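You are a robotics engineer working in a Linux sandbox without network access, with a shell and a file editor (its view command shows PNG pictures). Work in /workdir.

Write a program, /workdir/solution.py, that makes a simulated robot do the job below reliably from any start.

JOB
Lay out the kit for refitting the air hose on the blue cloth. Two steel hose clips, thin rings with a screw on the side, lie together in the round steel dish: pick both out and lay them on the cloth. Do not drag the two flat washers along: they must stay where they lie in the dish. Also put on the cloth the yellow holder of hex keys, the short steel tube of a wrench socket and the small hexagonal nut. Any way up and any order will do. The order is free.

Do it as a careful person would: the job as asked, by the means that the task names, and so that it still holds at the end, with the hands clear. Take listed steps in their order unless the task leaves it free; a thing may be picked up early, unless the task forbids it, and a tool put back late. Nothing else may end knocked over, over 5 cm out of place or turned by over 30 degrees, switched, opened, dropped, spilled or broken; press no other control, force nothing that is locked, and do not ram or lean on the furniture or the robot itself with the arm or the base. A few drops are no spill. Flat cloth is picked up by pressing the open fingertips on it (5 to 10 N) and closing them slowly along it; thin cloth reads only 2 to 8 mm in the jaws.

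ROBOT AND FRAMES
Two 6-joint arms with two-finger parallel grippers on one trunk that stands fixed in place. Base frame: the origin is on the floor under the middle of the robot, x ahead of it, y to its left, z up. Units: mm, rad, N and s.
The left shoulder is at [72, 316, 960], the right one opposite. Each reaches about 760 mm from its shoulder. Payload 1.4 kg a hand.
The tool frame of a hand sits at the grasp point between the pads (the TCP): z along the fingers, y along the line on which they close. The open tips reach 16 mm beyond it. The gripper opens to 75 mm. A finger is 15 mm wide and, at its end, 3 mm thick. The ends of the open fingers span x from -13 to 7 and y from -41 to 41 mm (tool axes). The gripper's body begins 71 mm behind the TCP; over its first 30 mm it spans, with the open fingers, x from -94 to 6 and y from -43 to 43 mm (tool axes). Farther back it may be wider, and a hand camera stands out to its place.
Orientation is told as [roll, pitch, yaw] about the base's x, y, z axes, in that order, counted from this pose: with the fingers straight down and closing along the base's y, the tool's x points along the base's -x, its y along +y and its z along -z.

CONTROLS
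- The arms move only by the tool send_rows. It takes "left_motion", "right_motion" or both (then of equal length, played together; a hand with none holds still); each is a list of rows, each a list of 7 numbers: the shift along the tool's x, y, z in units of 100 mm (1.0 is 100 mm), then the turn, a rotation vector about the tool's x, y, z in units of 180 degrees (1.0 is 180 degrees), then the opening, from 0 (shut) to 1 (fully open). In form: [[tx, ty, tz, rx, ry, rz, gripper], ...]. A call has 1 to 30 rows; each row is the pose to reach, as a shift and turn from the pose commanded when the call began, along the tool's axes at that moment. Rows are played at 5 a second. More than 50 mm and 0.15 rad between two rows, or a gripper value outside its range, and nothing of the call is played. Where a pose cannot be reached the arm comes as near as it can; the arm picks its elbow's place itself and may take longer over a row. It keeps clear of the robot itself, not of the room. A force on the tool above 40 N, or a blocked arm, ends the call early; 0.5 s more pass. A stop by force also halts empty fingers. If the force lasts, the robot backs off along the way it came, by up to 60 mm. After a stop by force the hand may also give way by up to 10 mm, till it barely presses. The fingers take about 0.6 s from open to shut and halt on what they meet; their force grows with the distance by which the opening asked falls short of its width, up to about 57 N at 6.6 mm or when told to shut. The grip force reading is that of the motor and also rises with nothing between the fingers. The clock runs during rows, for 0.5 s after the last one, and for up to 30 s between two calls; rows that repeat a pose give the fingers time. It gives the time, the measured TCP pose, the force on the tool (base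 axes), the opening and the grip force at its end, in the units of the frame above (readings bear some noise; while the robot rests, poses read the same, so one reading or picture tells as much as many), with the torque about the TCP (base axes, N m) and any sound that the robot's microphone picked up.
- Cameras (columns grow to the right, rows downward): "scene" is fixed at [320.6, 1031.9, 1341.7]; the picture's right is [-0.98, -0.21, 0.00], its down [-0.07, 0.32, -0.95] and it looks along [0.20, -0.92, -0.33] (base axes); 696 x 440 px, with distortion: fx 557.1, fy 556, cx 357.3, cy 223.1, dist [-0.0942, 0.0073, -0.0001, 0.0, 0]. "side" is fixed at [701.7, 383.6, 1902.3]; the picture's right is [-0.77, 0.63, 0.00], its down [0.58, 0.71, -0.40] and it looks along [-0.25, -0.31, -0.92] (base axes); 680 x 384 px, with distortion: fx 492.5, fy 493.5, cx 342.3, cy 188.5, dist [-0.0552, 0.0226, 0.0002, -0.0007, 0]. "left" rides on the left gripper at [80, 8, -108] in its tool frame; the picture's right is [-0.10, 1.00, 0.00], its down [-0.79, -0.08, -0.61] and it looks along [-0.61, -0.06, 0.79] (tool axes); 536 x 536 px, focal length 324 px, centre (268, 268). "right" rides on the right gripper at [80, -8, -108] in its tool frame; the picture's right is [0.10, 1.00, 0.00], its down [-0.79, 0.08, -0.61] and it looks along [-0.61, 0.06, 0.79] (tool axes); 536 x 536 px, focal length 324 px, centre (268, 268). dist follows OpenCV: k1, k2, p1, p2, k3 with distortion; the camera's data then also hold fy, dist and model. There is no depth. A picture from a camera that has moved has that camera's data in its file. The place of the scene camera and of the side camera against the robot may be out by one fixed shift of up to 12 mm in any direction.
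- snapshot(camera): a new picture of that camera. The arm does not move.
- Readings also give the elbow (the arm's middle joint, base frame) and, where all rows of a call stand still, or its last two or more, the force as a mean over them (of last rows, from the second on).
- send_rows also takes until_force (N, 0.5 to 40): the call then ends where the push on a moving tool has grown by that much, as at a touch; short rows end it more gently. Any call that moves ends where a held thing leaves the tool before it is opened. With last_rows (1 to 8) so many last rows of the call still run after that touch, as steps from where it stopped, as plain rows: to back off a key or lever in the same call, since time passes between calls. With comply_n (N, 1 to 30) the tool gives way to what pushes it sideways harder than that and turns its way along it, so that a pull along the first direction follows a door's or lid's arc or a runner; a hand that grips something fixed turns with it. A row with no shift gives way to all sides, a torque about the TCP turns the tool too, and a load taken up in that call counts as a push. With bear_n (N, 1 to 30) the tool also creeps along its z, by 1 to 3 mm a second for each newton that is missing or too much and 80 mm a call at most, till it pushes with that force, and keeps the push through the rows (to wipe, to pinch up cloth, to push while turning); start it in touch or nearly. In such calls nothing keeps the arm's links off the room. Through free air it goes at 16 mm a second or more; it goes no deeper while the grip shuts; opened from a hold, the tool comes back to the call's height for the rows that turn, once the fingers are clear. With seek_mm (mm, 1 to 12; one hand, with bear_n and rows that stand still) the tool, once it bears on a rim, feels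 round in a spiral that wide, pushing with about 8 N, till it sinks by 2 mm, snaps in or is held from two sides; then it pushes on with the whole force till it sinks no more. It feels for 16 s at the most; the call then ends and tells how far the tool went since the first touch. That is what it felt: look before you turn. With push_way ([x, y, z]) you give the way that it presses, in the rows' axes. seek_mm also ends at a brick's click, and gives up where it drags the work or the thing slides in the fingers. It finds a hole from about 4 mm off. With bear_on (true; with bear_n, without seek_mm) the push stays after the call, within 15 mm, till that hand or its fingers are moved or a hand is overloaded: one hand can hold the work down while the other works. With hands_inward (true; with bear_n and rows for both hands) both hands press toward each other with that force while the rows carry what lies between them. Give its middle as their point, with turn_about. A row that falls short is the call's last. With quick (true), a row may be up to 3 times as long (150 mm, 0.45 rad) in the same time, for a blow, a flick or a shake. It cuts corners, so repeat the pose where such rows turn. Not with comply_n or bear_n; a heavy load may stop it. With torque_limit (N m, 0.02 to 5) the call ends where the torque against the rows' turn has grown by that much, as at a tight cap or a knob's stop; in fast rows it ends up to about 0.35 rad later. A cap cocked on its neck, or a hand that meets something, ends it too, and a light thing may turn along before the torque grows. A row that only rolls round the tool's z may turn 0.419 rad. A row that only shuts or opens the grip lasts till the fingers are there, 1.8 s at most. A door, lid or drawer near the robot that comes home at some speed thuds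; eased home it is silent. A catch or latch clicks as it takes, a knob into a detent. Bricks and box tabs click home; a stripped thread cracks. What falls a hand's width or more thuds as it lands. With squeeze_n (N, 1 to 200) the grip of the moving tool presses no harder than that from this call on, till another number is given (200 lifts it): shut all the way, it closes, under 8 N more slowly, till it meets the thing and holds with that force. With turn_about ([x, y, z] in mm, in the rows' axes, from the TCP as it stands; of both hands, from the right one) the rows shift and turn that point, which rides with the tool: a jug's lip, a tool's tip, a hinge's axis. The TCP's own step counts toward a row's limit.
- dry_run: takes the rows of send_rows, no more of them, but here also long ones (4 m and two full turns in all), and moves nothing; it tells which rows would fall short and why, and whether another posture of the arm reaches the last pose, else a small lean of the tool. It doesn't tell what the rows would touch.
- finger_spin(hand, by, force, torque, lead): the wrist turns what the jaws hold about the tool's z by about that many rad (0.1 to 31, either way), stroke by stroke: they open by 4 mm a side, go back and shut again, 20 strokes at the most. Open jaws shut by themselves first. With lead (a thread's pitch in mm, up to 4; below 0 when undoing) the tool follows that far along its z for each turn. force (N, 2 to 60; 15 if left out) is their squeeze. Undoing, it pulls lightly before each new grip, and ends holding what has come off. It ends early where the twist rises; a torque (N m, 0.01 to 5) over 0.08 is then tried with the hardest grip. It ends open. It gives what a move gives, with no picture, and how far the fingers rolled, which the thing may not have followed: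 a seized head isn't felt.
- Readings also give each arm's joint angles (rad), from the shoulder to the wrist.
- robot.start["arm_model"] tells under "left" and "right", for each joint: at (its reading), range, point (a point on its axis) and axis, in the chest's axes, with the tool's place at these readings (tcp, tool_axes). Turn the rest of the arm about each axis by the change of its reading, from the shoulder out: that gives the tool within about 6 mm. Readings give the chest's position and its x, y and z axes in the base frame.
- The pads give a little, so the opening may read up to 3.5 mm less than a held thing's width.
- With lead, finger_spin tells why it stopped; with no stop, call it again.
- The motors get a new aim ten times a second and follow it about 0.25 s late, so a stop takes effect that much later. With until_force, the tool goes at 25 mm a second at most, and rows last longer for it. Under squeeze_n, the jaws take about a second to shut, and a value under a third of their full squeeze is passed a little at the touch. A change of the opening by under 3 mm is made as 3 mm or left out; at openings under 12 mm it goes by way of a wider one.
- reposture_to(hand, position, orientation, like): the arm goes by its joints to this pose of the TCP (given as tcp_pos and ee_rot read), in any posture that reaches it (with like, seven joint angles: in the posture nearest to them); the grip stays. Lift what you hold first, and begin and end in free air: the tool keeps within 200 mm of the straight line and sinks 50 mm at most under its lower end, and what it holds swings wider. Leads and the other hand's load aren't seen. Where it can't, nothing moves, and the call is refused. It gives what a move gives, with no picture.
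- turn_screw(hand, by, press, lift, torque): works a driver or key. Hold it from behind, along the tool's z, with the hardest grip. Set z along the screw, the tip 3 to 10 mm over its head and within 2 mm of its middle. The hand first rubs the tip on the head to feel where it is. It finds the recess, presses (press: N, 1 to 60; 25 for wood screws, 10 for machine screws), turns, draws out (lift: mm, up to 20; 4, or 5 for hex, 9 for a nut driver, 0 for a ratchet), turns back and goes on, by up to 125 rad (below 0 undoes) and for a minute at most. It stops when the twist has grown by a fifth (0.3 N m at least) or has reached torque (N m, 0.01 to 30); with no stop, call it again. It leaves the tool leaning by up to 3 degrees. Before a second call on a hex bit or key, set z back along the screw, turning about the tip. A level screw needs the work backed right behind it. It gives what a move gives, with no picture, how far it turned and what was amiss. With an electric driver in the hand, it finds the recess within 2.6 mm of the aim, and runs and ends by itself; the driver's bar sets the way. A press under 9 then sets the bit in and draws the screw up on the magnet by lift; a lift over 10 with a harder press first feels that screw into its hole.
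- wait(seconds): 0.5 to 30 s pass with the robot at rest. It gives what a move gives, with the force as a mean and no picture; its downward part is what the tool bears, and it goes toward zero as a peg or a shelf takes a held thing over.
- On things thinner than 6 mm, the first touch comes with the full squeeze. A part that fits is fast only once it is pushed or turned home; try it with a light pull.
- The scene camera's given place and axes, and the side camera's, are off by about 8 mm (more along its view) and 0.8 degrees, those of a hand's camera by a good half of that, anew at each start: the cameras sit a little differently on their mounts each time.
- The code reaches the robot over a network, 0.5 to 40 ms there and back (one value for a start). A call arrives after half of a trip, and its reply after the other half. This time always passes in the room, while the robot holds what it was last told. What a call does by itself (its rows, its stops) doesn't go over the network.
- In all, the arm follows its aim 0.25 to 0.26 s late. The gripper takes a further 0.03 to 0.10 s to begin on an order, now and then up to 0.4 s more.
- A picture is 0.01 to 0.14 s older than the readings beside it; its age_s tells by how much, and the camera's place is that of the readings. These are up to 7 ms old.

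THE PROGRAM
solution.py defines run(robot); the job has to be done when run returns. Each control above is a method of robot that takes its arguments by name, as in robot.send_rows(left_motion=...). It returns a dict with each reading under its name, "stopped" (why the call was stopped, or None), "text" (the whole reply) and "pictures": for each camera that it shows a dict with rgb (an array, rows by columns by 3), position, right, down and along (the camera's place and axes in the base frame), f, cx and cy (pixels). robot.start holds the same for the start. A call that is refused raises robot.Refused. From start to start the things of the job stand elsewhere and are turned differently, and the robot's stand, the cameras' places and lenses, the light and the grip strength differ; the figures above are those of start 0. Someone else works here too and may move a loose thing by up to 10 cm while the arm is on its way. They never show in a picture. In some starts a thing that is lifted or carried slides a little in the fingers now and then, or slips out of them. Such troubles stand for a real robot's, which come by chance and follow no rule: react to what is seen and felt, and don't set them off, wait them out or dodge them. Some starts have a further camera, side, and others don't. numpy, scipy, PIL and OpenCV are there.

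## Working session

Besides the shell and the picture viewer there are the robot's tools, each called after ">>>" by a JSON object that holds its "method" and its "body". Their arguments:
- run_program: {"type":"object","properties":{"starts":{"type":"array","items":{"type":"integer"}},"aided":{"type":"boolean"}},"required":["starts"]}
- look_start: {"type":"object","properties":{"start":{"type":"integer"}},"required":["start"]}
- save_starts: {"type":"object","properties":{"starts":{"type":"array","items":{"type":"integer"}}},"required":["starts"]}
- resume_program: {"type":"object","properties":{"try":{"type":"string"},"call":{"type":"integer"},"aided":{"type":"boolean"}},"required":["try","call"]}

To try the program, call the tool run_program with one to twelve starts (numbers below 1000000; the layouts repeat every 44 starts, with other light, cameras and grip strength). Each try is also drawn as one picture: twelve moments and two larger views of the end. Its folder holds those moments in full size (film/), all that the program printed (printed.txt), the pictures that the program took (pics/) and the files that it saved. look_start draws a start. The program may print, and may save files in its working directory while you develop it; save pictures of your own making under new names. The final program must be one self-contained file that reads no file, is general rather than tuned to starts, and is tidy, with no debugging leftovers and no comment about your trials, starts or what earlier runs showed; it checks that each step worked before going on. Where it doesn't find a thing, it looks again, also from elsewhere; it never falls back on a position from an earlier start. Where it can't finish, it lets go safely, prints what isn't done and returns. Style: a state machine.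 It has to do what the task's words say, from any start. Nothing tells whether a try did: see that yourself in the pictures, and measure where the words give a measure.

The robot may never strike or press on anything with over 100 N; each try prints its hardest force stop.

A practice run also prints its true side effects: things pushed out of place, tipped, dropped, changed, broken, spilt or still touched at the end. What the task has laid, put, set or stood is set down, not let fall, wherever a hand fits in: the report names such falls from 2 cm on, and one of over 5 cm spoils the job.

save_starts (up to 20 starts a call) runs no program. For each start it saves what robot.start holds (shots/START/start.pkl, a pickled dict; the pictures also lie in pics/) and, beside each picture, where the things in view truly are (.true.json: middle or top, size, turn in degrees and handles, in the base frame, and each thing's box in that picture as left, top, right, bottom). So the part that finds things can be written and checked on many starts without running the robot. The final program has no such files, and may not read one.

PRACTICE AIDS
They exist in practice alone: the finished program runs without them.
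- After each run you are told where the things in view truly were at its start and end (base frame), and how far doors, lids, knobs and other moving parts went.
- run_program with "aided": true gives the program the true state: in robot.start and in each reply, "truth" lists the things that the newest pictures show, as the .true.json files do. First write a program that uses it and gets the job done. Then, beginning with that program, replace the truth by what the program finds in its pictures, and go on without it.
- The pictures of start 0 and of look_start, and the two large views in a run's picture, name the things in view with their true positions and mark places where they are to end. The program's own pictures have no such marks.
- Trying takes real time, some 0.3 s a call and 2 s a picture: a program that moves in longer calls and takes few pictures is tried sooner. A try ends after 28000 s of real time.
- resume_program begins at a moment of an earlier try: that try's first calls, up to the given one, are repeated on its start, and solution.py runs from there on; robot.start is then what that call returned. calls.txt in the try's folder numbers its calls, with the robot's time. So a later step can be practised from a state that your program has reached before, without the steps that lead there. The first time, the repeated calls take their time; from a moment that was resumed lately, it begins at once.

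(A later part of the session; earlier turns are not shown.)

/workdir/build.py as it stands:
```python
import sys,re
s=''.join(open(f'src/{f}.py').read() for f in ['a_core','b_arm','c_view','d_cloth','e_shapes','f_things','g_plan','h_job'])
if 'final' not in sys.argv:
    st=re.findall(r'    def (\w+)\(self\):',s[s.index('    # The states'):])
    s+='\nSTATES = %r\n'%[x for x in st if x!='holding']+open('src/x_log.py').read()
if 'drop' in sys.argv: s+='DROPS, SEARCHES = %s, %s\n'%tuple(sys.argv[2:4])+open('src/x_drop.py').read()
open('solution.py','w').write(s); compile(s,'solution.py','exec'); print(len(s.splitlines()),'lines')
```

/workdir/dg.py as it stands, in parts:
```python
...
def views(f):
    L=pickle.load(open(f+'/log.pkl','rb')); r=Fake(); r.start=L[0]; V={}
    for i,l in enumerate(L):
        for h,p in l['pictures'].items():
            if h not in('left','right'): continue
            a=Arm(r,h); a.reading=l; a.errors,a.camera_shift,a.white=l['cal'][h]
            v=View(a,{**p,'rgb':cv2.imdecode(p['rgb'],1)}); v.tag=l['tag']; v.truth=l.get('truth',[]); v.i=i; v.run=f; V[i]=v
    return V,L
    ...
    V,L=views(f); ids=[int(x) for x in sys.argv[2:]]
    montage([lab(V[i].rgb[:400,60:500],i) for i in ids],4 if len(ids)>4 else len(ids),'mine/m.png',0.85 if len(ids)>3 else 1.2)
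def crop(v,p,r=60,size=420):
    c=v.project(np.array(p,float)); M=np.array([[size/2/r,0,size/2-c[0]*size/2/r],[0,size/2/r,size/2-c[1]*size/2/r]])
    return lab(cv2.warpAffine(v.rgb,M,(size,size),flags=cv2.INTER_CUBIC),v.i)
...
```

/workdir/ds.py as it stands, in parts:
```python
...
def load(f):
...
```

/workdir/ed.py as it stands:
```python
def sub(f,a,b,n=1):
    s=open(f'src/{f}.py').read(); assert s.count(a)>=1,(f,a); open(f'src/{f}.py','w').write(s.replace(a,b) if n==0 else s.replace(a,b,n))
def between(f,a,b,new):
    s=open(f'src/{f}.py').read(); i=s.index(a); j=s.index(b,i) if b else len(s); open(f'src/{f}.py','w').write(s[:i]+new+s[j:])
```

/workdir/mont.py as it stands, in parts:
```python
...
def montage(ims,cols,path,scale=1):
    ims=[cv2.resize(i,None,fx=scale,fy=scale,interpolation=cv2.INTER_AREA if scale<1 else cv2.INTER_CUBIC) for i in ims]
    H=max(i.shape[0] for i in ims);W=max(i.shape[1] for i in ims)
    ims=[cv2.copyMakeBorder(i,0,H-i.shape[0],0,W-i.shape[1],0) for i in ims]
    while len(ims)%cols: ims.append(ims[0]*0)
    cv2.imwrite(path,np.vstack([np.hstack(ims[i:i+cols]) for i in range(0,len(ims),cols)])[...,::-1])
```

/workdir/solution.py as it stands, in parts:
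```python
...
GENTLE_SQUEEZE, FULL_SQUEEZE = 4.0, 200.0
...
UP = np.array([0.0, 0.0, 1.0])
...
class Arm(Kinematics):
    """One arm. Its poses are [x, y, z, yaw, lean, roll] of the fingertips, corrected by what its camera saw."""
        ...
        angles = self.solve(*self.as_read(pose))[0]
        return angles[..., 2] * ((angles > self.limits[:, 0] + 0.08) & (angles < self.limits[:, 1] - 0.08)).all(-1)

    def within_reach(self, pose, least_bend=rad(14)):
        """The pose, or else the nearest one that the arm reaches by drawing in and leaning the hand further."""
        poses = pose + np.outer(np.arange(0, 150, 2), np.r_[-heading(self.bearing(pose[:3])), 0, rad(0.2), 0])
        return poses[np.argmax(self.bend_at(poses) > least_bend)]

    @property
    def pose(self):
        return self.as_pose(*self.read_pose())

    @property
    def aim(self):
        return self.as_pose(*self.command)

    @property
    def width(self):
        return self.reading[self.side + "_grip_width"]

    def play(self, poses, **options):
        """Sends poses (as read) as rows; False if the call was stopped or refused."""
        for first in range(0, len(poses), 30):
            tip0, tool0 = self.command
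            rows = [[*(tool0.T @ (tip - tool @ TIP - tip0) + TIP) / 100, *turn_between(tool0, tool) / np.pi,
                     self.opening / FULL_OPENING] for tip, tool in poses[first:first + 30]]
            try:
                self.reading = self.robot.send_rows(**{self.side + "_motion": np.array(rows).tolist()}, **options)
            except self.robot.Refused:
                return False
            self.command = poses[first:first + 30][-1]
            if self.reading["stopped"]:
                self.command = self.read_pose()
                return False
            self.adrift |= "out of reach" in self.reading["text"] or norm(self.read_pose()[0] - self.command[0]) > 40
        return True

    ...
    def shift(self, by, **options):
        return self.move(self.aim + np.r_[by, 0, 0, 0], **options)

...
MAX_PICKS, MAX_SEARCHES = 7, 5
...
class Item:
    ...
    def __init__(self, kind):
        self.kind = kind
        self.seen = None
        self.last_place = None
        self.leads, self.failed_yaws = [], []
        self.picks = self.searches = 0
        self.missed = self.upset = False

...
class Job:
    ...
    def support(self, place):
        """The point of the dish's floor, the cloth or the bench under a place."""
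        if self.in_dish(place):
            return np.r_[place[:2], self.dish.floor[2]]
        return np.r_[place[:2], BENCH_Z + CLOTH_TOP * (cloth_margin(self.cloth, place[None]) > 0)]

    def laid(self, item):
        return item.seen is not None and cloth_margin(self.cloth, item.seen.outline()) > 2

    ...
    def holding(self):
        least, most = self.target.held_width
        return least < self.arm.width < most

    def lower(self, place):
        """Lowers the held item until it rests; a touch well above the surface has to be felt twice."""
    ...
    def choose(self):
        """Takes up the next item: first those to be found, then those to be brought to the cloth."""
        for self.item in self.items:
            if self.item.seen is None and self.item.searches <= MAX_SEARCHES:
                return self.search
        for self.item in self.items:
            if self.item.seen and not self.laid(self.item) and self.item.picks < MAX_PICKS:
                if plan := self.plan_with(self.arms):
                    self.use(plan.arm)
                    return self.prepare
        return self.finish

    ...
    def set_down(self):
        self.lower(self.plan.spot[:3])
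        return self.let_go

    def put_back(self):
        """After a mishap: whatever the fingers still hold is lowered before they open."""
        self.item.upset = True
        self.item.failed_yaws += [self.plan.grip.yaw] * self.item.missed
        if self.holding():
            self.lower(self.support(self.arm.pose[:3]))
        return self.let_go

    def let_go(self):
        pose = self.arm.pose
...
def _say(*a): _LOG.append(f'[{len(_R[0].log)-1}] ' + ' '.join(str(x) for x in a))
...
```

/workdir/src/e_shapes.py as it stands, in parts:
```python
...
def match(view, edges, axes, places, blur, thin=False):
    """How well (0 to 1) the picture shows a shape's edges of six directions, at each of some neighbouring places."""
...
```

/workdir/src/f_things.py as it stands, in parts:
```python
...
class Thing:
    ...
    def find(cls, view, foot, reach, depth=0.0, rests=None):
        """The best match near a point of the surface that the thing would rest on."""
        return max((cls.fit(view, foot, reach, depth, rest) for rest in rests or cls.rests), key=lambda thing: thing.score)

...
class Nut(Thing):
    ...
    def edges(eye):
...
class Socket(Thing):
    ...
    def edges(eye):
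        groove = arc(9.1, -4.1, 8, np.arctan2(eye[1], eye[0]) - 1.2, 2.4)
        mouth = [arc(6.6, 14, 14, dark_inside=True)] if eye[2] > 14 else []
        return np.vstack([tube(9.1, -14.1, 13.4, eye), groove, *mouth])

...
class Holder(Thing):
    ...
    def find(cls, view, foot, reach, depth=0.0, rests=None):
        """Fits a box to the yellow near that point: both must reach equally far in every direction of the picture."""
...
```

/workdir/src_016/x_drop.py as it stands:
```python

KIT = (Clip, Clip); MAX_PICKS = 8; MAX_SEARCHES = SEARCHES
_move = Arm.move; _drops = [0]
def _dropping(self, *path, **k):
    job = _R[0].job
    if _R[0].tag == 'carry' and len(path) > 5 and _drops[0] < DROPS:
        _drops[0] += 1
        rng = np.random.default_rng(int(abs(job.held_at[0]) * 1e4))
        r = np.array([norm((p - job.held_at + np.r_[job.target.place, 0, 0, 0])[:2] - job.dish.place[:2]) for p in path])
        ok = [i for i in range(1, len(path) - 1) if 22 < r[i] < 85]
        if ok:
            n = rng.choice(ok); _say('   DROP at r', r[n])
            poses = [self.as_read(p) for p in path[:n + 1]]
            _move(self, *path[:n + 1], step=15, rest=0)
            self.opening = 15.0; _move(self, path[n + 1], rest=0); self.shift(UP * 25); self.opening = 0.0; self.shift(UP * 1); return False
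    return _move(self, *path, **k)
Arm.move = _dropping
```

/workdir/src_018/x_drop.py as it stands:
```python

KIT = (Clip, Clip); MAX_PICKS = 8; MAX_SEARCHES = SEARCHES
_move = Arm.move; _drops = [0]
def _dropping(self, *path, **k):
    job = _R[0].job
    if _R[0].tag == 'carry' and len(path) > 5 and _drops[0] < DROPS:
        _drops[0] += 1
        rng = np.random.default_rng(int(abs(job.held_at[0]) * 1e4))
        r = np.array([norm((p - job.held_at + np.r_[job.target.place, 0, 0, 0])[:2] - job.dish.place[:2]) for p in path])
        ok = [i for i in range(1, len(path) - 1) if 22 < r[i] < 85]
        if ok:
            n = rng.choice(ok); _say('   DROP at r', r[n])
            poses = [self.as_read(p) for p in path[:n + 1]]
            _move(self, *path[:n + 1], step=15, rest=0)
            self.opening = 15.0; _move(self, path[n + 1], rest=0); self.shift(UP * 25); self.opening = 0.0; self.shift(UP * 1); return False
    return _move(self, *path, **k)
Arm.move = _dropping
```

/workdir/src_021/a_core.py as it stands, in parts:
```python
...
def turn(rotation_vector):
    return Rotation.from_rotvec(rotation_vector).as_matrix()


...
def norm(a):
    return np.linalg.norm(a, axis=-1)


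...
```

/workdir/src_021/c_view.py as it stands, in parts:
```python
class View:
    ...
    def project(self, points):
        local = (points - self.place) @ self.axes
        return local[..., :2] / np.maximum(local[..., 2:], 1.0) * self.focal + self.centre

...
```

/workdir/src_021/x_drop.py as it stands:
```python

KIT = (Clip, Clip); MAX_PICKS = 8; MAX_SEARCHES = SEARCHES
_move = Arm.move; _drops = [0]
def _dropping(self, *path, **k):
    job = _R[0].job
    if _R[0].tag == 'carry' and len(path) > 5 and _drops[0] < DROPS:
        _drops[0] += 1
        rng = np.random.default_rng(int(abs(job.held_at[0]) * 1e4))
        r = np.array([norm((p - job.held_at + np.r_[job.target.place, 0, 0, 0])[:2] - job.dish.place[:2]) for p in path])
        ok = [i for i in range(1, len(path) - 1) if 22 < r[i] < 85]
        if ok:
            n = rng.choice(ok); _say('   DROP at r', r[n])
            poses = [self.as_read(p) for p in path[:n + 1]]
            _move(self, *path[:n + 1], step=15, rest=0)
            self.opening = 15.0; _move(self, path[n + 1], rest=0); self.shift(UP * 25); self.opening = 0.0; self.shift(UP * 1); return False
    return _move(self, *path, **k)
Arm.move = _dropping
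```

```bash
cd /workdir; cat > p4.py <<'EOF'
from ed import *
sub('h_job','self.missed = self.upset = False','self.missed = self.upset = self.dropped = False')
sub('h_job','''            if self.item.seen and not self.laid(self.item) and self.item.picks < MAX_PICKS:''','''            if self.item.seen and (self.item.dropped or not self.laid(self.item)) and self.item.picks < MAX_PICKS:''')
sub('h_job','''        self.lower(self.plan.spot[:3])
''','''        self.lower(self.plan.spot[:3])
        self.item.dropped = False
''')
sub('h_job','''        if self.holding():
            self.lower(self.support(self.arm.pose[:3]))
''','''        if self.holding():
            self.lower(self.support(self.arm.pose[:3]))
        elif not self.item.missed:
            self.item.dropped = True
''')
sub('h_job','''        return least < self.arm.width < most''','''        return least < self.arm.width < most and self.arm.squeeze > GENTLE_SQUEEZE / 2''')
sub('h_job','''"""Takes up the next item: first those to be found, then those to be brought to the cloth."""''','''"""Takes up the next item: first those to be found, then those that have yet to be set down on the cloth."""''')
sub('b_arm','''    def play(self, poses''','''    @property
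    def squeeze(self):
        return self.reading[self.side + "_gripper_force"]

    def play(self, poses''')
EOF
python3 p4.py
cat > src/x_drop2.py <<'EOF'

_move = Arm.move; _dropped = set()
def _dropping(self, *path, **k):
    job = _R[0].job
    if _R[0].tag == 'carry' and len(path) > 5 and id(job.item) not in _dropped:
        _dropped.add(id(job.item))
        n = int(np.random.default_rng(int(abs(job.held_at[0]) * 1e4)).integers(8, len(path) - 1)); _say('   DROP at', n)
        _move(self, *path[:n + 1], step=15, rest=0)
        self.opening = self.width + 12.0; _move(self, path[n + 1], rest=0); self.shift(UP * 35); self.opening = 0.0; self.shift(UP * 1); return False
    return _move(self, *path, **k)
Arm.move = _dropping
EOF
sed -i "s|^open('solution.py'|if 'all' in sys.argv: s+=open('src/x_drop2.py').read()\nopen('solution.py'|" build.py; python3 build.py all
cat > t63.py <<'EOF'
import pickle,glob,numpy as np
m=99
for f in sorted(glob.glob('runs/02*/log.pkl')):
    L=pickle.load(open(f,'rb'))
    F=[l[l['side']+'_gripper_force'] for l in L if l['tag'] in('lift','carry','set_down') and 'side' in l and 0.3<l[l['side']+'_grip_width']<l['kw'].get('x',99) and l['kw'][l['side']+'_motion'][-1][6]==0]
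    print(f[5:-8],'%.1f'%min(F),end='; ')
EOF
python3 t63.py
```

```text
1590 lines
020_start28 56.2; 020_start31 48.3; 020_start34 25.0; 020_start38 48.0; 020_start40 24.0; 020_start41 57.5; 020_start42 55.2; 020_start43 52.0; 021_start29 55.4; 021_start35 6.2; 021_start36 0.0; 021_start38 49.4; 021_start40 55.5; 021_start41 6.7; 022_start35 56.2; 023_start29 6.3; 023_start35 56.5; 023_start36 53.3; 024_start1 55.4; 024_start13 25.1; 024_start20 34.9; 024_start27 29.7; 024_start4 7.0; 024_start9 50.6; 
```

>>> {"method": "run_program", "body": {"starts": [2,7,12,25], "aided": true}}

```text
start 2: the program ran to its end; ended at 559 s after 470 calls; force stops 0; side effects: none; picture: runs/025_start2/film.png
truly, at the start (base frame, mm): hose clip middle [550.0, -20.0, 900.0], turned -90.0 degrees; shop cloth middle [600.0, -200.0, 881.0], its own corners [[491.0, -112.0, 881.0], [513.0, -309.0, 881.0], [710.0, -289.0, 883.0], [689.0, -90.0, 881.0]], 100% lying open; hose clip middle [550.0, 22.0, 900.0], turned -90.0 degrees; nut middle [424.0, 115.0, 884.0], turned -96.0 degrees; socket middle [453.0, -283.0, 894.0], turned 36.0 degrees; hex key set middle [438.0, -468.0, 894.0], turned 10.0 degrees; washer middle [590.0, 0.0, 895.0], turned -90.0 degrees; washer middle [510.0, -10.0, 895.0], turned -90.0 degrees; steel parts dish middle [550.0, 0.0, 901.0], turned -90.0 degrees; data key middle [681.0, 300.0, 907.0], slid to -0.0 (shut 0.0, open 2.0); erase key middle [711.0, 283.0, 907.0], slid to -0.0 (shut 0.0, open 2.0); fault code reader middle [723.0, 300.0, 891.0], turned -90.0 degrees
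truly, at the end (base frame, mm): hose clip middle [557.0, -154.0, 887.0], turned -95.0 degrees; shop cloth middle [602.0, -201.0, 881.0], its own corners [[494.0, -113.0, 881.0], [514.0, -310.0, 881.0], [712.0, -288.0, 883.0], [690.0, -91.0, 881.0]], 100% lying open; hose clip middle [631.0, -154.0, 887.0], turned -121.0 degrees; nut middle [522.0, -133.0, 885.0], turned -144.0 degrees; socket middle [535.0, -191.0, 889.0], turned 73.0 degrees; hex key set middle [584.0, -252.0, 895.0], turned 5.0 degrees; washer middle [590.0, 0.0, 895.0], turned -90.0 degrees; washer middle [510.0, -10.0, 895.0], turned -90.0 degrees; cross-head screwdriver middle [642.0, -568.0, 893.0], turned -82.0 degrees
truly, parts that move: data key slides from 0 (shut) to 2 (open) mm: -0 at the start, -0 to -0 on the way, -0 at the end; erase key slides from 0 (shut) to 2 (open) mm: -0 at the start, -0 to -0 on the way, -0 at the end; read key slides from 0 (shut) to 2 (open) mm: -0 at the start, -0 to -0 on the way, -0 at the end

start 7: the program ran to its end; ended at 1059 s after 818 calls; force stops 0; side effects: socket was let fall 3 cm into its place; picture: runs/025_start7/film.png
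truly, at the start (base frame, mm): hose clip middle [550.0, 180.0, 900.0], turned -90.0 degrees; shop cloth middle [600.0, 0.0, 881.0], its own corners [[491.0, 88.0, 881.0], [513.0, -109.0, 881.0], [710.0, -89.0, 883.0], [689.0, 110.0, 881.0]], 100% lying open; hose clip middle [550.0, 222.0, 900.0], turned -90.0 degrees; nut middle [337.0, 236.0, 884.0], turned 105.0 degrees; socket middle [358.0, 151.0, 894.0], turned 61.0 degrees; hex key set middle [530.0, -147.0, 894.0], turned 164.0 degrees; washer middle [590.0, 200.0, 895.0], turned -90.0 degrees; washer middle [510.0, 190.0, 895.0], turned -90.0 degrees; steel parts dish middle [550.0, 200.0, 901.0], turned -90.0 degrees; cross-head screwdriver middle [642.0, -368.0, 893.0], turned -82.0 degrees; lid middle [530.0, -320.0, 537.0], turned -80.0 degrees; torch middle [720.0, -380.0, 902.0], turned -78.0 degrees
truly, at the end (base frame, mm): hose clip middle [563.0, 49.0, 887.0], turned -72.0 degrees; shop cloth middle [601.0, 0.0, 881.0], its own corners [[491.0, 78.0, 881.0], [512.0, -109.0, 881.0], [711.0, -88.0, 883.0], [688.0, 110.0, 881.0]], 100% lying open; hose clip middle [622.0, 45.0, 887.0], turned -6.0 degrees; nut middle [522.0, 60.0, 885.0], turned 36.0 degrees; socket middle [540.0, 16.0, 889.0], turned 138.0 degrees; hex key set middle [568.0, -46.0, 895.0], turned -140.0 degrees; washer middle [591.0, 201.0, 895.0], turned -89.0 degrees; washer middle [511.0, 189.0, 895.0], turned -89.0 degrees; cross-head screwdriver middle [642.0, -368.0, 893.0], turned -82.0 degrees; steel parts dish middle [550.0, 199.0, 901.0], turned -89.0 degrees; data key middle [681.0, 500.0, 907.0], slid to -0.0 (shut 0.0, open 2.0)
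truly, parts that move: data key slides from 0 (shut) to 2 (open) mm: -0 at the start, -0 to -0 on the way, -0 at the end; erase key slides from 0 (shut) to 2 (open) mm: -0 at the start, -0 to -0 on the way, -0 at the end; read key slides from 0 (shut) to 2 (open) mm: -0 at the start, -0 to -0 on the way, -0 at the end

start 12: the program ran to its end; ended at 1119 s after 814 calls; force stops 0; side effects: none; picture: runs/025_start12/film.png
truly, at the start (base frame, mm): hose clip middle [550.0, 280.0, 900.0], turned -90.0 degrees; shop cloth middle [600.0, 100.0, 881.0], its own corners [[491.0, 188.0, 881.0], [513.0, -9.0, 881.0], [710.0, 11.0, 883.0], [689.0, 210.0, 881.0]], 100% lying open; hose clip middle [550.0, 322.0, 900.0], turned -90.0 degrees; nut middle [413.0, 186.0, 884.0], turned 89.0 degrees; socket middle [449.0, 54.0, 894.0], turned -86.0 degrees; hex key set middle [663.0, -70.0, 894.0], turned -103.0 degrees; washer middle [590.0, 300.0, 895.0], turned -90.0 degrees; washer middle [510.0, 290.0, 895.0], turned -90.0 degrees; cross-head screwdriver middle [642.0, -268.0, 893.0], turned -82.0 degrees; steel parts dish middle [550.0, 300.0, 901.0], turned -90.0 degrees; lid middle [530.0, -220.0, 537.0], turned -80.0 degrees; torch middle [720.0, -280.0, 902.0], turned -78.0 degrees; erase key middle [711.0, 583.0, 907.0], slid to -0.0 (shut 0.0, open 2.0)
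truly, at the end (base frame, mm): hose clip middle [641.0, 133.0, 887.0], turned -166.0 degrees; shop cloth middle [611.0, 92.0, 881.0], its own corners [[503.0, 177.0, 881.0], [525.0, -19.0, 881.0], [721.0, 7.0, 883.0], [700.0, 201.0, 881.0]], 100% lying open; hose clip middle [565.0, 139.0, 900.0], turned -17.0 degrees; nut middle [528.0, 159.0, 885.0], turned 88.0 degrees; socket middle [545.0, 81.0, 889.0], turned -118.0 degrees; hex key set middle [582.0, 43.0, 895.0], turned -148.0 degrees; washer middle [590.0, 300.0, 895.0], turned -90.0 degrees; washer middle [510.0, 290.0, 895.0], turned -90.0 degrees; steel parts dish middle [550.0, 300.0, 901.0], turned -90.0 degrees; cross-head screwdriver middle [642.0, -268.0, 893.0], turned -82.0 degrees
truly, parts that move: erase key slides from 0 (shut) to 2 (open) mm: -0 at the start, -0 to -0 on the way, -0 at the end; data key slides from 0 (shut) to 2 (open) mm: -0 at the start, -0 to -0 on the way, -0 at the end; read key slides from 0 (shut) to 2 (open) mm: -0 at the start, -0 to -0 on the way, -0 at the end

start 25: the program ran to its end; ended at 977 s after 722 calls; force stops 0; side effects: washer was pushed out of place; picture: runs/025_start25/film.png
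truly, at the start (base frame, mm): hose clip middle [550.0, 80.0, 900.0], turned -90.0 degrees; shop cloth middle [600.0, -100.0, 881.0], its own corners [[491.0, -12.0, 881.0], [513.0, -209.0, 881.0], [710.0, -189.0, 883.0], [689.0, 10.0, 881.0]], 100% lying open; hose clip middle [550.0, 122.0, 900.0], turned -90.0 degrees; nut middle [475.0, 221.0, 884.0], turned 21.0 degrees; socket middle [408.0, 32.0, 894.0], turned -34.0 degrees; hex key set middle [491.0, -309.0, 894.0], turned -154.0 degrees; washer middle [590.0, 100.0, 895.0], turned -90.0 degrees; washer middle [510.0, 90.0, 895.0], turned -90.0 degrees; steel parts dish middle [550.0, 100.0, 901.0], turned -90.0 degrees; data key middle [681.0, 400.0, 907.0], slid to -0.0 (shut 0.0, open 2.0); cross-head screwdriver middle [642.0, -468.0, 893.0], turned -82.0 degrees; erase key middle [711.0, 383.0, 907.0], slid to -0.0 (shut 0.0, open 2.0); fault code reader middle [723.0, 400.0, 891.0], turned -90.0 degrees; lid middle [530.0, -420.0, 537.0], turned -80.0 degrees; read key middle [711.0, 417.0, 907.0], slid to -0.0 (shut 0.0, open 2.0)
truly, at the end (base frame, mm): hose clip middle [552.0, -63.0, 887.0], turned -116.0 degrees; shop cloth middle [604.0, -99.0, 881.0], its own corners [[493.0, -17.0, 881.0], [516.0, -206.0, 881.0], [715.0, -186.0, 883.0], [691.0, 12.0, 881.0]], 100% lying open; hose clip middle [618.0, -51.0, 887.0], turned -172.0 degrees; nut middle [523.0, -31.0, 885.0], turned 168.0 degrees; socket middle [543.0, -102.0, 889.0], turned 23.0 degrees; hex key set middle [586.0, -148.0, 895.0], turned -166.0 degrees; washer middle [590.0, 100.0, 895.0], turned -90.0 degrees; washer middle [523.0, 111.0, 895.0], turned -121.0 degrees; cross-head screwdriver middle [642.0, -468.0, 893.0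], turned -82.0 degrees; data key middle [681.0, 400.0, 907.0], slid to -0.0 (shut 0.0, open 2.0)
truly, parts that move: data key slides from 0 (shut) to 2 (open) mm: -0 at the start, -0 to -0 on the way, -0 at the end; erase key slides from 0 (shut) to 2 (open) mm: -0 at the start, -0 to -0 on the way, -0 at the end; read key slides from 0 (shut) to 2 (open) mm: -0 at the start, -0 to -0 on the way, -0 at the end
Not done: a washer is not seen where it lay in the dish.
Not done: a wrench socket was not found.
```

```bash
cd /workdir; python3 tr.py '025_*' | cut -c1-520
```

```text
025_start12 FIND_CLOTH[4] c(601,104) FIND_DISH[38] 
  Holder/r[53] p14.4 d f18 RETREAT[67] 
  Holder/r[71] p15.9 d f5 w35.5 DROP PUT_BACK[95] c(601,104) 
  Holder/l[103] p7.5 d f8 w0.0 PUT_BACK[123] c(609,97) 
  Holder/r[131] p10.9 d f4 w35.5 f-0 c(611,96) 
  Clip/l[182] p4.3 d f-2 w2.9 DROP PUT_BACK[212] c(611,97) 
  Clip/l[219] p1.3 d f-1 w3.1 f-1 c(612,97) 
  Clip/l[267] p7.5 d f-2 w3.1 DROP PUT_BACK[296] c(611,96) rec-Cl0.03[303] LEAN.29t76[309] LEAN.29t88[317] LEAN.27t11[327] rec-Cl.30[329] LEAN.66t0[335] LEAN.42t0[335] 
  Clip/l[335] rec-Cl.57[337] LEAN.65t0[343] LEAN.44t11[343] p10.5 d f-0 d f-0 w2.9 f-0 rec-Cl.12[407] c(615,95) rec-Cl.14[409] LEAN.30t11[415] rec-Cl.45[421] LEAN.55t0[427] LEAN.34t0[427] LEAN.27t68[435] rec-Cl.51[437] LEAN.52t0[443] LEAN.36t0[443] 
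  Socket/l[443] p0.9 d f-0 w16.1 DROP PUT_BACK[471] rec-Cl.51[476] c(616,97) rec-Cl.50[478] LEAN.54t0[484] LEAN.30t7[484] LEAN.24t0[492] rec-Cl.49[494] LEAN.59t0[500] LEAN.29t10[500] LEAN.25t0[510] rec-Cl0.01[512] LEAN.37t92[518] rec-So.09[520] 
  Clip/l[524] rec-Cl.05[526] LEAN.34t89[532] rec-Cl.07[534] LEAN.34t96[540] LEAN.24t0[548] rec-Cl.48[550] LEAN.51t0[556] LEAN.34t0[556] rec-Cl.08[558] LEAN.24t62[564] LEAN.27t10[574] rec-Cl0.05[576] LEAN.36t97[582] 
  Clip/l[582] rec-Cl.08[584] LEAN.37t78[590] p17.7 d f1 w7.7 f-2 c(614,95) rec-Cl.06[632] LEAN.51t89[638] LEAN.38t0[638] 
  Socket/l[638] p5.0 d f9 d f0 w18.2 f0 rec-Cl.08[703] c(615,97) rec-Cl.07[705] LEAN.52t88[711] 
  Nut/l[713] p4.2 d f-3 w15.1 DROP PUT_BACK[742] rec-Cl.11[747] c(614,95) rec-Cl.09[749] LEAN.49t90[755] 
  Nut/l[757] p4.1 d f2 w15.1 f-0 rec-Cl.14[801] c(614,95) rec-Cl.10[803] LEAN.48t89[809] 
  fin[811] t=1113.9
025_start2 FIND_CLOTH[4] c(597,-206) FIND_DISH[38] 
  Holder/r[53] p2.3 d f2 w35.5 DROP PUT_BACK[80] c(598,-206) 
  Holder/r[87] p1.1 d f4 w35.5 f1 c(598,-207) 
  Clip/r[135] p8.4 d f-1 w0.8 DROP PUT_BACK[161] c(598,-207) 
  Clip/r[168] p1.3 d f-2 w0.8 f1 c(599,-208) 
  Clip/r[208] p7.1 d f-1 w3.3 DROP PUT_BACK[234] c(599,-208) 
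  Clip/r[241] p5.2 d f-0 w2.5 f1 c(601,-209) 
  Socket/r[284] p2.5 d f4 d f0 w18.1 DROP PUT_BACK[329] c(600,-206) rec-So0.03[336] 
  Socket/r[340] p4.4 d f-1 w27.3 f-0 c(600,-206) 
  Nut/r[386] p9.1 d f-2 w15.1 DROP PUT_BACK[414] c(600,-207) 
  Nut/r[421] p7.2 d f-2 w15.1 f0 c(600,-208) 
  fin[466] t=545.9
025_start25 FIND_CLOTH[4] c(602,-103) FIND_DISH[38] 
  Holder/r[53] p2.8 d f-0 w35.5 DROP STOP: the held thing left the too[78] PUT_BACK[81] c(603,-102) 
  Holder/r[88] p2.5 d f-1 w35.5 f-0 c(606,-102) 
  Clip/l[136] p12.3 d f-1 w2.6 DROP PUT_BACK[165] c(606,-102) 
  Clip/r[173] p2.1 d f-3 w0.0 PUT_BACK[196] c(606,-102) 
  Clip/r[203] p2.4 d f5 d f-5 w0.6 f1 c(606,-102) 
  Clip/l[263] p13.6RELAY d f-1 w3.2 DROP PUT_BACK[290] c(606,-102) LEAN.59t0[303] 
  Clip/r[304] LEAN.59t0[314] p15.4 tra-Cl.12[316] RETREAT[316] LEAN.56t0[325] 
  Clip/r[326] LEAN.59t0[336] p16.5 d f0 w2.4 f3 c(608,-104) 
  Socket/r[375] p9.2 d f-1 w16.2 DROP PUT_BACK[404] c(608,-104) rec-So0.02[411] 
  Socket/r[415] p11.8 d f-0 w27.4 f-2 c(607,-104) rec-So.04[466] rec-So.18[474] rec-So.11[476] rec-So.09[478] rec-So.13[507] rec-So.16[510] rec-So.09[513] rec-So.19[540] rec-So.11[542] rec-So0.02[545] rec-So.19[572] rec-So.06[574] rec-So.08[576] 
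  Nut/l[577] p10.9RELAY d f-4 w15.0 DROP PUT_BACK[607] c(607,-104) 
  Nut/r[617] p8.4 d f-4 w15.0 f14 f14 c(607,-104) rec-Nu.07[663] 
  Nut/r[667] p6.0 d f-2 w15.0 f-1 c(611,-103) 
  fin[714] t=957.7
025_start7 FIND_CLOTH[4] c(608,-1) FIND_DISH[38] 
  Holder/r[53] p5.2 d f1 w35.6 DROP PUT_BACK[81] c(608,-1) 
  Holder/r[88] p4.6 d f3 w35.6 f0 c(609,-0) 
  Clip/l[134] p6.2 d f-0 w3.4 DROP STOP: the held thing left the too[160] PUT_BACK[163] c(609,-0) rec-Cl.07[170] LEAN.21t65[176] LEAN.51t0[184] LEAN.49t0[184] 
  Clip/l[184] LEAN.52t0[190] LEAN.50t0[190] p9.7 d f2 d f0 w2.6 STOP: the held thing left the too[233] PUT_BACK[233] c(608,-1) LEAN.51t0[244] LEAN.49t0[244] 
  Clip/l[244] LEAN.53t0[250] LEAN.52t0[250] p9.9 d f-1 w3.4 f-2 c(610,1) 
  Clip/l[297] LEAN.55t0[303] p12.5 d f-0 w2.9 DROP PUT_BACK[330] c(609,-1) 
  Clip/l[337] p13.1RELAY d f0 d f-0 d f0 w0.7 f-4 c(612,2) 
  Clip/l[431] p8.0 d f-1 w1.0 f-2 c(610,-1) 
  Socket/l[479] p5.7 d f2 w18.2 DROP PUT_BACK[507] c(611,1) rec-So.05[514] rec-So.07[518] rec-So.20[521] 
  Socket/r[527] p13.9 tra-So.13[535] RETREAT[535] rec-So.15[540] rec-So.04[544] rec-So.04[550] rec-So.18[553] rec-So.08[555] 
  Socket/r[583] p16.4 d f11 RETREAT[601] 
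  Nut/l[606] p7.9 d f1 w15.1 DROP PUT_BACK[633] c(611,0) 
  Socket/r[641] p10.0 tra-So.21[647] RETREAT[647] 
  Socket/r[651] p11.5 tra-So.12[661] RETREAT[661] rec-So.16[666] 
  Socket/r[671] p12.9 tra-So.22[677] RETREAT[677] 
  Socket/r[681] p14.5 d f4 d f11 RETREAT[716] rec-So.20[721] rec-So.24[725] rec-So.21[731] rec-So.20[734] rec-So.11[736] 
  Nut/l[765] p6.1 d f-4 w15.1 f-2 c(611,-1) 
  fin[815] t=1053.5
```

```bash
cd /workdir; cat > t64.py <<'EOF'
import pickle,sys,numpy as np
L=pickle.load(open('runs/'+sys.argv[1]+'/log.pkl','rb')); last={}
for i,l in enumerate(L):
    if l['call']!='snapshot': continue
    for n in sys.argv[2:]:
        T=[t for t in l.get('truth',[]) if n in t['name']]
        if len(T)<(2 if n in('washer','clip') else 1): continue
        s=' '.join('(%d,%d,%d t%d y%d)'%(*t['centre'],t['tilt'],t['yaw']) for t in T)
        if s!=last.get(n): print(i,l['tag'],n,s); last[n]=s
EOF
python3 t64.py 025_start25 washer clip; sed -n '/^\[263\] == prepare/,/^\[37[0-9]\] == prepare/p' runs/025_start25/trace.txt | cut -c1-170 | grep -v "== choose\|== search\|let_go\|sightings W\|dish True"; python3 t64.py 025_start12 hex | head;  sed -n '/^\[53\] == prepare/,/^\[131\] == prepare/p' runs/025_start12/trace.txt | cut -c1-170 | grep -v "== choose\|== search\|let_go"
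```

```text
6 find_cloth washer (590,100,895 t0 y-90) (510,90,895 t0 y-90)
6 find_cloth clip (550,80,900 t0 y-90) (550,122,900 t0 y-90)
171 check_cloth clip (560,-29,887 t1 y-155) (550,122,900 t0 y-90)
201 check_cloth clip (557,-27,887 t1 y-159) (550,122,900 t0 y-90)
260 check_cloth clip (550,-65,887 t0 y-123) (550,122,900 t0 y-90)
296 check_cloth washer (590,100,895 t0 y-90) (513,95,895 t0 y-103)
296 check_cloth clip (550,-65,887 t0 y-123) (519,76,902 t4 y-125)
373 check_cloth washer (590,100,895 t0 y-90) (523,111,895 t0 y-121)
373 check_cloth clip (550,-65,887 t0 y-123) (618,-51,887 t0 y-173)
661 check_cloth clip (552,-63,887 t0 y-116) (618,-51,887 t0 y-172)
[263] == prepare Clip left t=324.9
[265]    recognise True Clip s0.51 [555.4 121.3 893.4] y180
[265]    plan 13.6 RELAY out [-1.2  2.2  0. ] grip [  2.1 -16.6   0. ] [10. 32.  0.] spot [480.  -20.  882.   -7.3  32.    0. ]
[265] == approach Clip left t=328.7
[267]    track True Clip s0.62 [557.1 121.8 891.1] y0 miss [ 26.4  -2.5 -95.3]
[267] == hover Clip left t=332.0
[269]    track True Clip s0.59 [558.  124.3 891.3] y0 miss [  0.7   2.5 -51.9]
[269] == descend Clip left t=334.2
[283]    feel True at [ 0.8 -0.2 -0.7]
[283]    after touch miss [0.  0.5 0. ]
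[283] == grip Clip left t=344.8
[285]    width 3.2 pose [557.4 107.5 893.3  10.6  32.7   0.5] stopped None
[285] == lift Clip left t=348.7
[286]    width 3.2 pose [557.4 112.2 913.6  11.   32.5   1.1] stopped None
[286] == carry Clip left t=350.4
[286]    DROP at 9
[290]    width 0.0 pose [514.5  32.  989.5   0.   33.1   0.3] stopped None
[290] == put_back Clip left t=356.4
[293] == check_cloth Clip left t=362.9
[296]    recognise True Holder s0.58 [ 589.2 -152.4  882. ] y14
[296]    recognise True Clip s0.56 [555.3 -71.  882. ] y160
[296]    cloth [ 606.1 -101.8    0.1] [19, 22, -89, -245]
[303]    leaning s0.59 [524.3  75.9 900.8] tilt 0 y 0
[304] == prepare Clip right t=394.8
[306]    sightings 
[306]    dish False Dish s0.65 [552.5 101.4 879.4] y0
[308]    sightings Dish s0.45 [557.6 102.9 880. ] y0
[314]    leaning s0.59 [526.   73.8 903.9] tilt 0 y 0
[314]    plan 15.4  out [ 1.6 -1.9  0. ] grip [ 18.1 -11.5   0. ] [60. 44.  0.] spot [632.4 -68.4 882.   22.   44.    0. ]
[314] == approach Clip right t=404.9
[316]    track False Clip s0.12 [528.5  80.9 894.8] y0 miss [ 37.3  -1.7 -75.5]
[316] == retreat Clip right t=411.2
[325]    leaning s0.56 [526.3  73.4 897.8] tilt 0 y 0
[326] == prepare Clip right t=439.7
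[328]    sightings 
[328]    dish False Dish s0.60 [555.5  98.6 876.8] y0
[330]    sightings Dish s0.43 [557.7 102.7 880. ] y0
[336]    leaning s0.59 [523.9  73.5 904.2] tilt 0 y 0
[336]    plan 16.5  out [ 2.2 -1.3  0. ] grip [ 18.7 -10.8   0. ] [60. 44.  0.] spot [623.6 -79.6 882.    6.4  44.    0. ]
[336] == approach Clip right t=449.6
[338]    track True Clip s0.21 [526.4  75.9 898.8] y0 miss [ 40.2  -1.5 -70.6]
[338] == hover Clip right t=456.1
[340]    track True Clip s0.27 [523.8  77.5 897.3] y0 miss [  0.9   6.1 -59.7]
[340] == descend Clip right t=458.4
[354]    feel True at [2.  1.2 0.2]
[354]    after touch miss [-2.3  1.1  0. ]
[354] == grip Clip right t=469.1
[356]    width 2.4 pose [543.7  68.  900.7  59.8  43.4   0.1] stopped None
[356] == lift Clip right t=472.8
[357]    width 2.4 pose [546.4  65.5 937.9  59.6  43.3   0.2] stopped None
[357] == carry Clip right t=474.5
[358]    width 0.6 pose [622.8 -77.1 916.3   6.8  44.1   0. ] stopped None
[358] == set_down Clip right t=479.4
[367]    feel True at [1.4 0.4 3. ]
[368]    eased [623.8 -77.6 889.5   6.6  44.4   0.1]
[368]    width 0.6 pose [623.8 -77.6 889.5   6.6  44.4   0.1] stopped None
[371] == check_cloth Clip right t=491.8
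[373]    recognise True Holder s0.59 [ 590.6 -153.   882. ] y13
[373]    recognise True Clip s0.53 [556.7 -72.4 882. ] y160
[373]    cloth [ 608.1 -104.1    0.1] [19, 21, -92, -247]
[375]    recognise True Clip s0.43 [620.5 -58.6 882. ] y110
[375] == prepare Socket right t=494.9
6 find_cloth hex (663,-70,894 t0 y-103)
101 check_cloth hex (593,22,895 t0 y-135)
128 check_cloth hex (613,1,895 t1 y-143)
180 check_cloth hex (582,43,895 t0 y-148)
[53] == prepare Holder right t=94.2
[55]    recognise True Holder s0.53 [663.8 -69.4 880. ] y75
[55]    plan 14.4  out [0. 0. 0.] grip [-2.6 -9.7  0. ] [ 68.2  47.  -18. ] spot [576.2  60.4 882.   34.9  47.    0. ]
[55] == approach Holder right t=98.5
[57]    track True Holder s0.61 [678.1 -59.5 863.4] y78 miss [  53.7  -22.1 -102.3]
[57] == hover Holder right t=101.9
[59]    track True Holder s0.87 [665.9 -67.5 874.1] y-101 miss [ -9.2   9.5 -37. ]
[59] == hover Holder right t=104.2
[61]    track True Holder s0.75 [669.4 -66.7 874.6] y77 miss [  3.5  -6.4 -24.4]
[61] == descend Holder right t=105.4
[67]    feel True at [-1.2  1.6 18.4]
[67]    after touch miss [ -1.   -1.7 -18.4]
[67] == retreat Holder right t=109.8
[71]    recognise True Holder s0.56 [663.8 -69.6 880. ] y75
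[71] == prepare Holder right t=115.8
[73]    recognise True Holder s0.63 [664.7 -69.7 880. ] y-105
[73]    plan 15.9  out [0. 0. 0.] grip [-2.6 -9.6  0. ] [ 67.7  47.  -18. ] spot [576.2  60.4 882.   34.9  47.    0. ]
[73] == approach Holder right t=117.7
[75]    track True Holder s0.61 [677.8 -60.2 864.5] y77 miss [ 53.4 -21.8 -96.7]
[75] == hover Holder right t=121.0
[77]    track True Holder s0.82 [667.2 -66.8 873. ] y78 miss [ -7.9   7.8 -44. ]
[77] == hover Holder right t=123.3
[79]    track True Holder s0.82 [668.6 -66.8 875. ] y77 miss [  1.2  -3.8 -25. ]
[79] == descend Holder right t=124.5
[88]    feel True at [-0.6  0.3  5.1]
[88]    after touch miss [-14.9  -0.6   0. ]
[88] == grip Holder right t=131.1
[90]    width 35.5 pose [669.5 -75.1 901.6  67.6  47.8 -18.6] stopped None
[90] == lift Holder right t=135.6
[91]    width 35.5 pose [661.7 -77.5 920.8  67.9  46.5 -17. ] stopped None
[91] == carry Holder right t=137.7
[91]    DROP at 12
[95]    width 0.0 pose [594.5  34.1 981.5  41.1  47.9  -3.8] stopped None
[95] == put_back Holder right t=143.8
[98] == check_cloth Holder right t=148.8
[101]    cloth [601.  103.7   0.1] [-107, -149, -65, -86]
[103]    recognise True Holder s0.69 [597.2  23.6 882. ] y46
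[103] == prepare Holder left t=158.7
[105]    recognise True Holder s0.70 [596.9  23.5 882. ] y46
[105]    plan 7.5  out [0. 0. 0.] grip [0. 0. 0.] [ 38.8  29.  -25. ] spot [576.5 141.1 882.  -17.1  29.    0. ]
[105] == approach Holder left t=160.6
[107]    track True Holder s0.69 [609.2  28.4 864.8] y45 miss [ 38.1 -23.7 -97.7]
[107] == hover Holder left t=164.7
[109]    track True Holder s0.84 [600.9  29.8 875.6] y45 miss [ -3.2   4.  -43. ]
[109] == descend Holder left t=167.1
[118]    feel True at [ 3.2 -1.2  8.5]
[118]    after touch miss [-12.3   5.5   0. ]
[118] == grip Holder left t=173.7
[121]    eased [601.4  27.1 903.9  38.7  29.4 -25.3]
[123]    width 0.0 pose [605.5  25.5 911.8  38.6  30.2 -26.4] stopped None
[123] == put_back Holder left t=182.7
[126] == check_cloth Holder left t=187.9
[128]    cloth [608.8  97.    0.2] [-115, -157, -73, -89]
[130]    recognise True Holder s0.80 [618.6   0.8 882. ] y37
[131] == prepare Holder right t=198.0
```

```bash
cd /workdir; cat > t65.py <<'EOF'
import glob,re
n=0
for f in sorted(glob.glob('runs/0[012]*/trace.txt')):
    t=open(f).read(); k=int(f[5:8])
    if 'DROP at' in t and k not in(24,25): 
        pass
    cur='';out=[];drop=False;picks=0
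    for l in t.split('\n'):
        m=re.match(r'\[(\d+)\] == (\w+) (\w*)',l)
        if m:
            cur=m.groups(); 
            if cur[1]=='lift': drop=False; picks+=1
        if 'DROP at' in l: drop=True
        if 'left the' in l and not drop: out.append(f'{cur[2]}:{cur[1]}#{picks}')
    n+=1
    if out: print(f[5:-10],out,'of',picks)
print(n)
EOF
python3 t65.py
```

```text
012_start11 ['Clip:lift#3', 'Clip:lift#3'] of 6
012_start25 ['Clip:carry#2', 'Clip:carry#2'] of 4
014_start16 ['Clip:lift#3', 'Clip:lift#3'] of 6
015_start29 ['Holder:lift#1', 'Holder:lift#1', 'Clip:carry#4', 'Clip:carry#4'] of 6
020_start31 ['Holder:lift#1', 'Holder:lift#1', 'Clip:carry#4', 'Clip:carry#4'] of 7
024_start4 ['Clip:lift#4', 'Clip:lift#4'] of 5
025_start7 ['Clip:carry#4', 'Clip:carry#4'] of 11
76
```

```bash
cd /workdir; cat > t66.py <<'EOF'
from dg import *
ims=[]
for f,ids in(('025_start7',(521,535,553,647,677,725)),('025_start25',(415,474,510)),('025_start2',(340,344,384))):
    V,L=views('runs/'+f)
    for i in ids:
        i=min(V,key=lambda k:abs(k-i)); v=V[i]; T=[t for t in v.truth if t['name']=='socket']
        if not T: continue
        c=np.array(T[0]['centre']); s=Socket.find(v,c-UP*9.1,22,0,Socket.rests[1:]); print(f,i,v.tag,c,T[0]['tilt'],T[0]['yaw'],'s%.2f'%s.score,s.place,round(np.degrees(s.yaw)),round(norm(v.place-c)))
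        im=crop(v,s.place,36,300); cc=v.project(s.place); A=turn(UP*s.yaw)@s.rest.tilt
        for q in (v.project(Socket.edges((v.place-s.place)@A)[:,:3]@A.T+s.place)-cc)*300/2/36+150: cv2.circle(im,tuple(int(x) for x in q),1,(255,0,0),-1)
        ims.append(im)
montage(ims,4,'mine/m.png',1.0)
EOF
python3 t66.py
```

```text
025_start7 521 search [539.  15. 889.] 89 140.0 s0.37 [546.   14.1 889. ] 231 270
025_start7 535 hover [539.  15. 889.] 89 140.0 s0.09 [569.7  36.2 889. ] 266 150
025_start7 553 search [539.  15. 889.] 89 140.0 s0.45 [545.9  13.7 889. ] 231 272
025_start7 647 hover [540.  16. 889.] 89 139.0 s0.25 [567.8  32.8 889. ] 272 164
025_start7 677 hover [540.  16. 889.] 89 139.0 s0.21 [567.3  35.6 889. ] 280 168
025_start7 725 search [540.  16. 889.] 89 138.0 s0.28 [545.6  15.6 889. ] 51 215
025_start25 415 search [484.  -4. 888.] 90 -12.0 s0.25 [482.4  -4.8 888. ] 270 204
025_start25 474 search [ 536. -105.  889.] 89 26.0 s0.18 [546.7 -71.7 889. ] 146 205
025_start25 510 search [ 536. -105.  889.] 89 26.0 s0.23 [547.  -71.1 889. ] 144 206
025_start2 340 search [ 492. -246.  888.] 90 -8.0 s0.30 [ 486.  -252.5  888. ] 253 224
025_start2 344 approach [ 492. -246.  888.] 90 -8.0 s0.20 [ 488.5 -250.5  888. ] 262 226
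025_start2 384 check_cloth [ 535. -191.  889.] 89 74.0 s0.33 [ 531.7 -195.1  889. ] 161 232
```

View /workdir/mine/m.png

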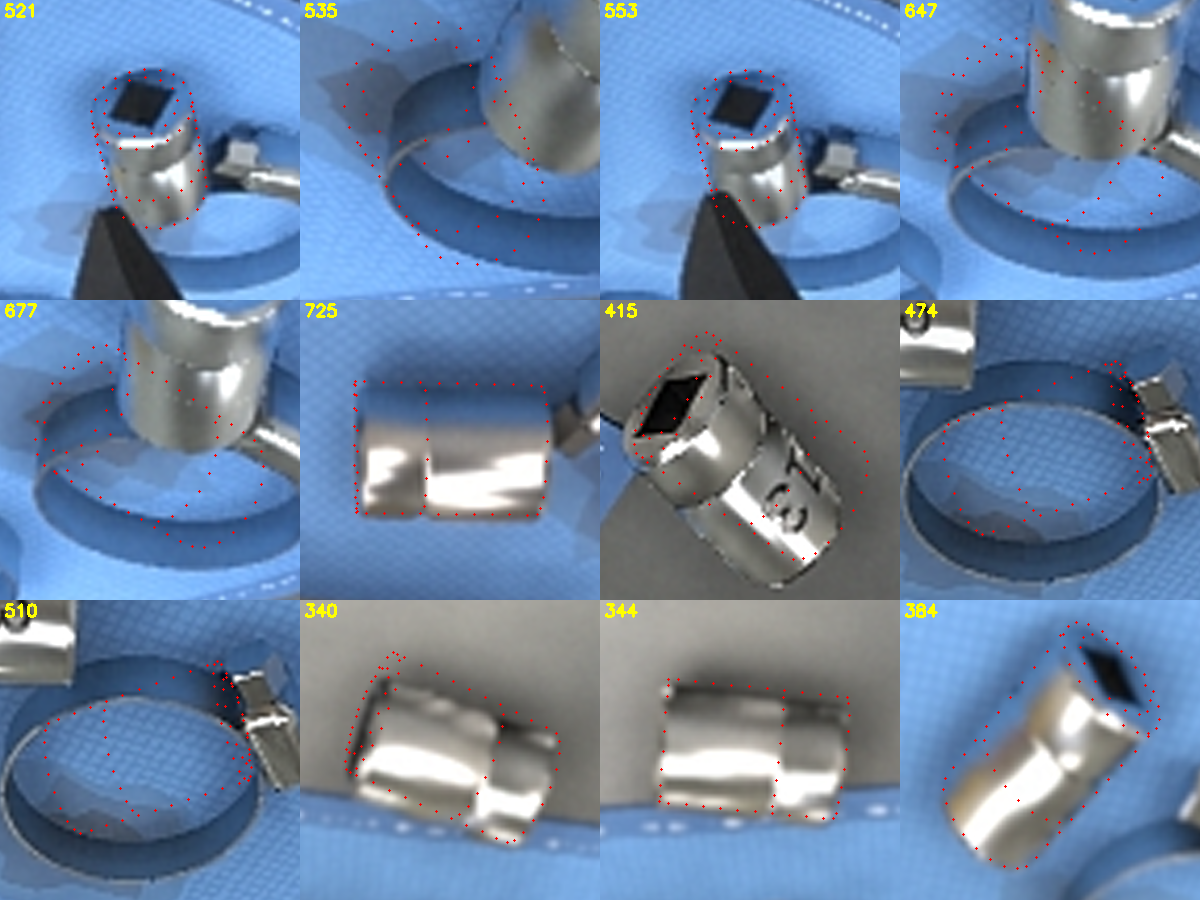

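```bash
cd /workdir; cat > t67.py <<'EOF'
import glob,re,pickle,numpy as np
for f in sorted(glob.glob('runs/02[1-5]*/trace.txt')):
    if '021_start29' in f: continue
    R={}
    for m in re.finditer(r'\[(\d+)\] +leaning s([\d.]+) \[([^\]]*)\] tilt (\d+)',open(f).read()):
        R.setdefault(int(m[1]),[]).append((float(m[2]),np.array(m[3].split(),float),int(m[4])))
    if not R: continue
    L=pickle.load(open(f[:-9]+'log.pkl','rb'))
    for n,r in R.items():
        C={tuple(t['centre']):t for k in range(n-5,n+1) if L[k]['call']=='snapshot' for t in L[k].get('truth',[]) if t['name']=='hose clip'}
        P=np.array(list(C)) if C else np.zeros((1,3))
        for k,(s,p,t) in enumerate(r):
            if s<0.33: continue
            d=np.linalg.norm((P-p)[:,:2],axis=1); j=d.argmin()
            first=np.linalg.norm((P-r[0][1])[:,:2],axis=1).argmin()
            if d[j]>13 or k and j==first: print(f[5:-10],n,'#%d'%k,'s%.2f t%d'%(s,t),'nearest true %.0f'%d[j],'from first',(p-r[0][1]).round() if k else '')
EOF
python3 t67.py
```

```text
021_start36 131 #1 s0.40 t70 nearest true 23 from first [-32.  -7.   7.]
021_start36 181 #1 s0.40 t90 nearest true 23 from first [-30.  -7.   6.]
021_start36 187 #1 s0.42 t103 nearest true 27 from first [-36.  -6.   7.]
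022_start35 62 #0 s0.34 t19 nearest true 496 from first 
022_start35 176 #0 s0.41 t27 nearest true 581 from first 
023_start35 84 #0 s0.34 t59 nearest true 70 from first 
024_start20 91 #1 s0.34 t46 nearest true 43 from first [-45. -76.  43.]
024_start27 177 #0 s0.40 t90 nearest true 14 from first 
024_start27 183 #0 s0.40 t89 nearest true 14 from first 
024_start27 221 #0 s0.40 t91 nearest true 18 from first 
024_start4 84 #0 s0.47 t0 nearest true 14 from first 
024_start4 90 #0 s0.61 t0 nearest true 15 from first 
024_start4 90 #1 s0.49 t0 nearest true 15 from first [ -0. -51.   1.]
024_start4 249 #0 s0.36 t0 nearest true 15 from first 
024_start4 280 #0 s0.52 t0 nearest true 15 from first 
024_start4 287 #0 s0.40 t0 nearest true 16 from first 
025_start12 335 #1 s0.42 t0 nearest true 3 from first [-2.  2. -3.]
025_start12 343 #1 s0.44 t11 nearest true 3 from first [-2.  2. -2.]
025_start12 427 #1 s0.34 t0 nearest true 4 from first [ 1. -1. -4.]
025_start12 443 #1 s0.36 t0 nearest true 2 from first [-1. -2. -1.]
025_start12 556 #1 s0.34 t0 nearest true 2 from first [-2.  1. -2.]
025_start7 184 #0 s0.51 t0 nearest true 16 from first 
025_start7 184 #1 s0.49 t0 nearest true 13 from first [ 11. -59.   1.]
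025_start7 190 #0 s0.52 t0 nearest true 13 from first 
025_start7 190 #1 s0.50 t0 nearest true 16 from first [-12.  60.   0.]
025_start7 244 #0 s0.51 t0 nearest true 17 from first 
025_start7 244 #1 s0.49 t0 nearest true 17 from first [ 23. -53.  -0.]
025_start7 250 #0 s0.53 t0 nearest true 16 from first 
025_start7 250 #1 s0.52 t0 nearest true 16 from first [-23.  53.   0.]
025_start7 303 #0 s0.55 t0 nearest true 15 from first 
```

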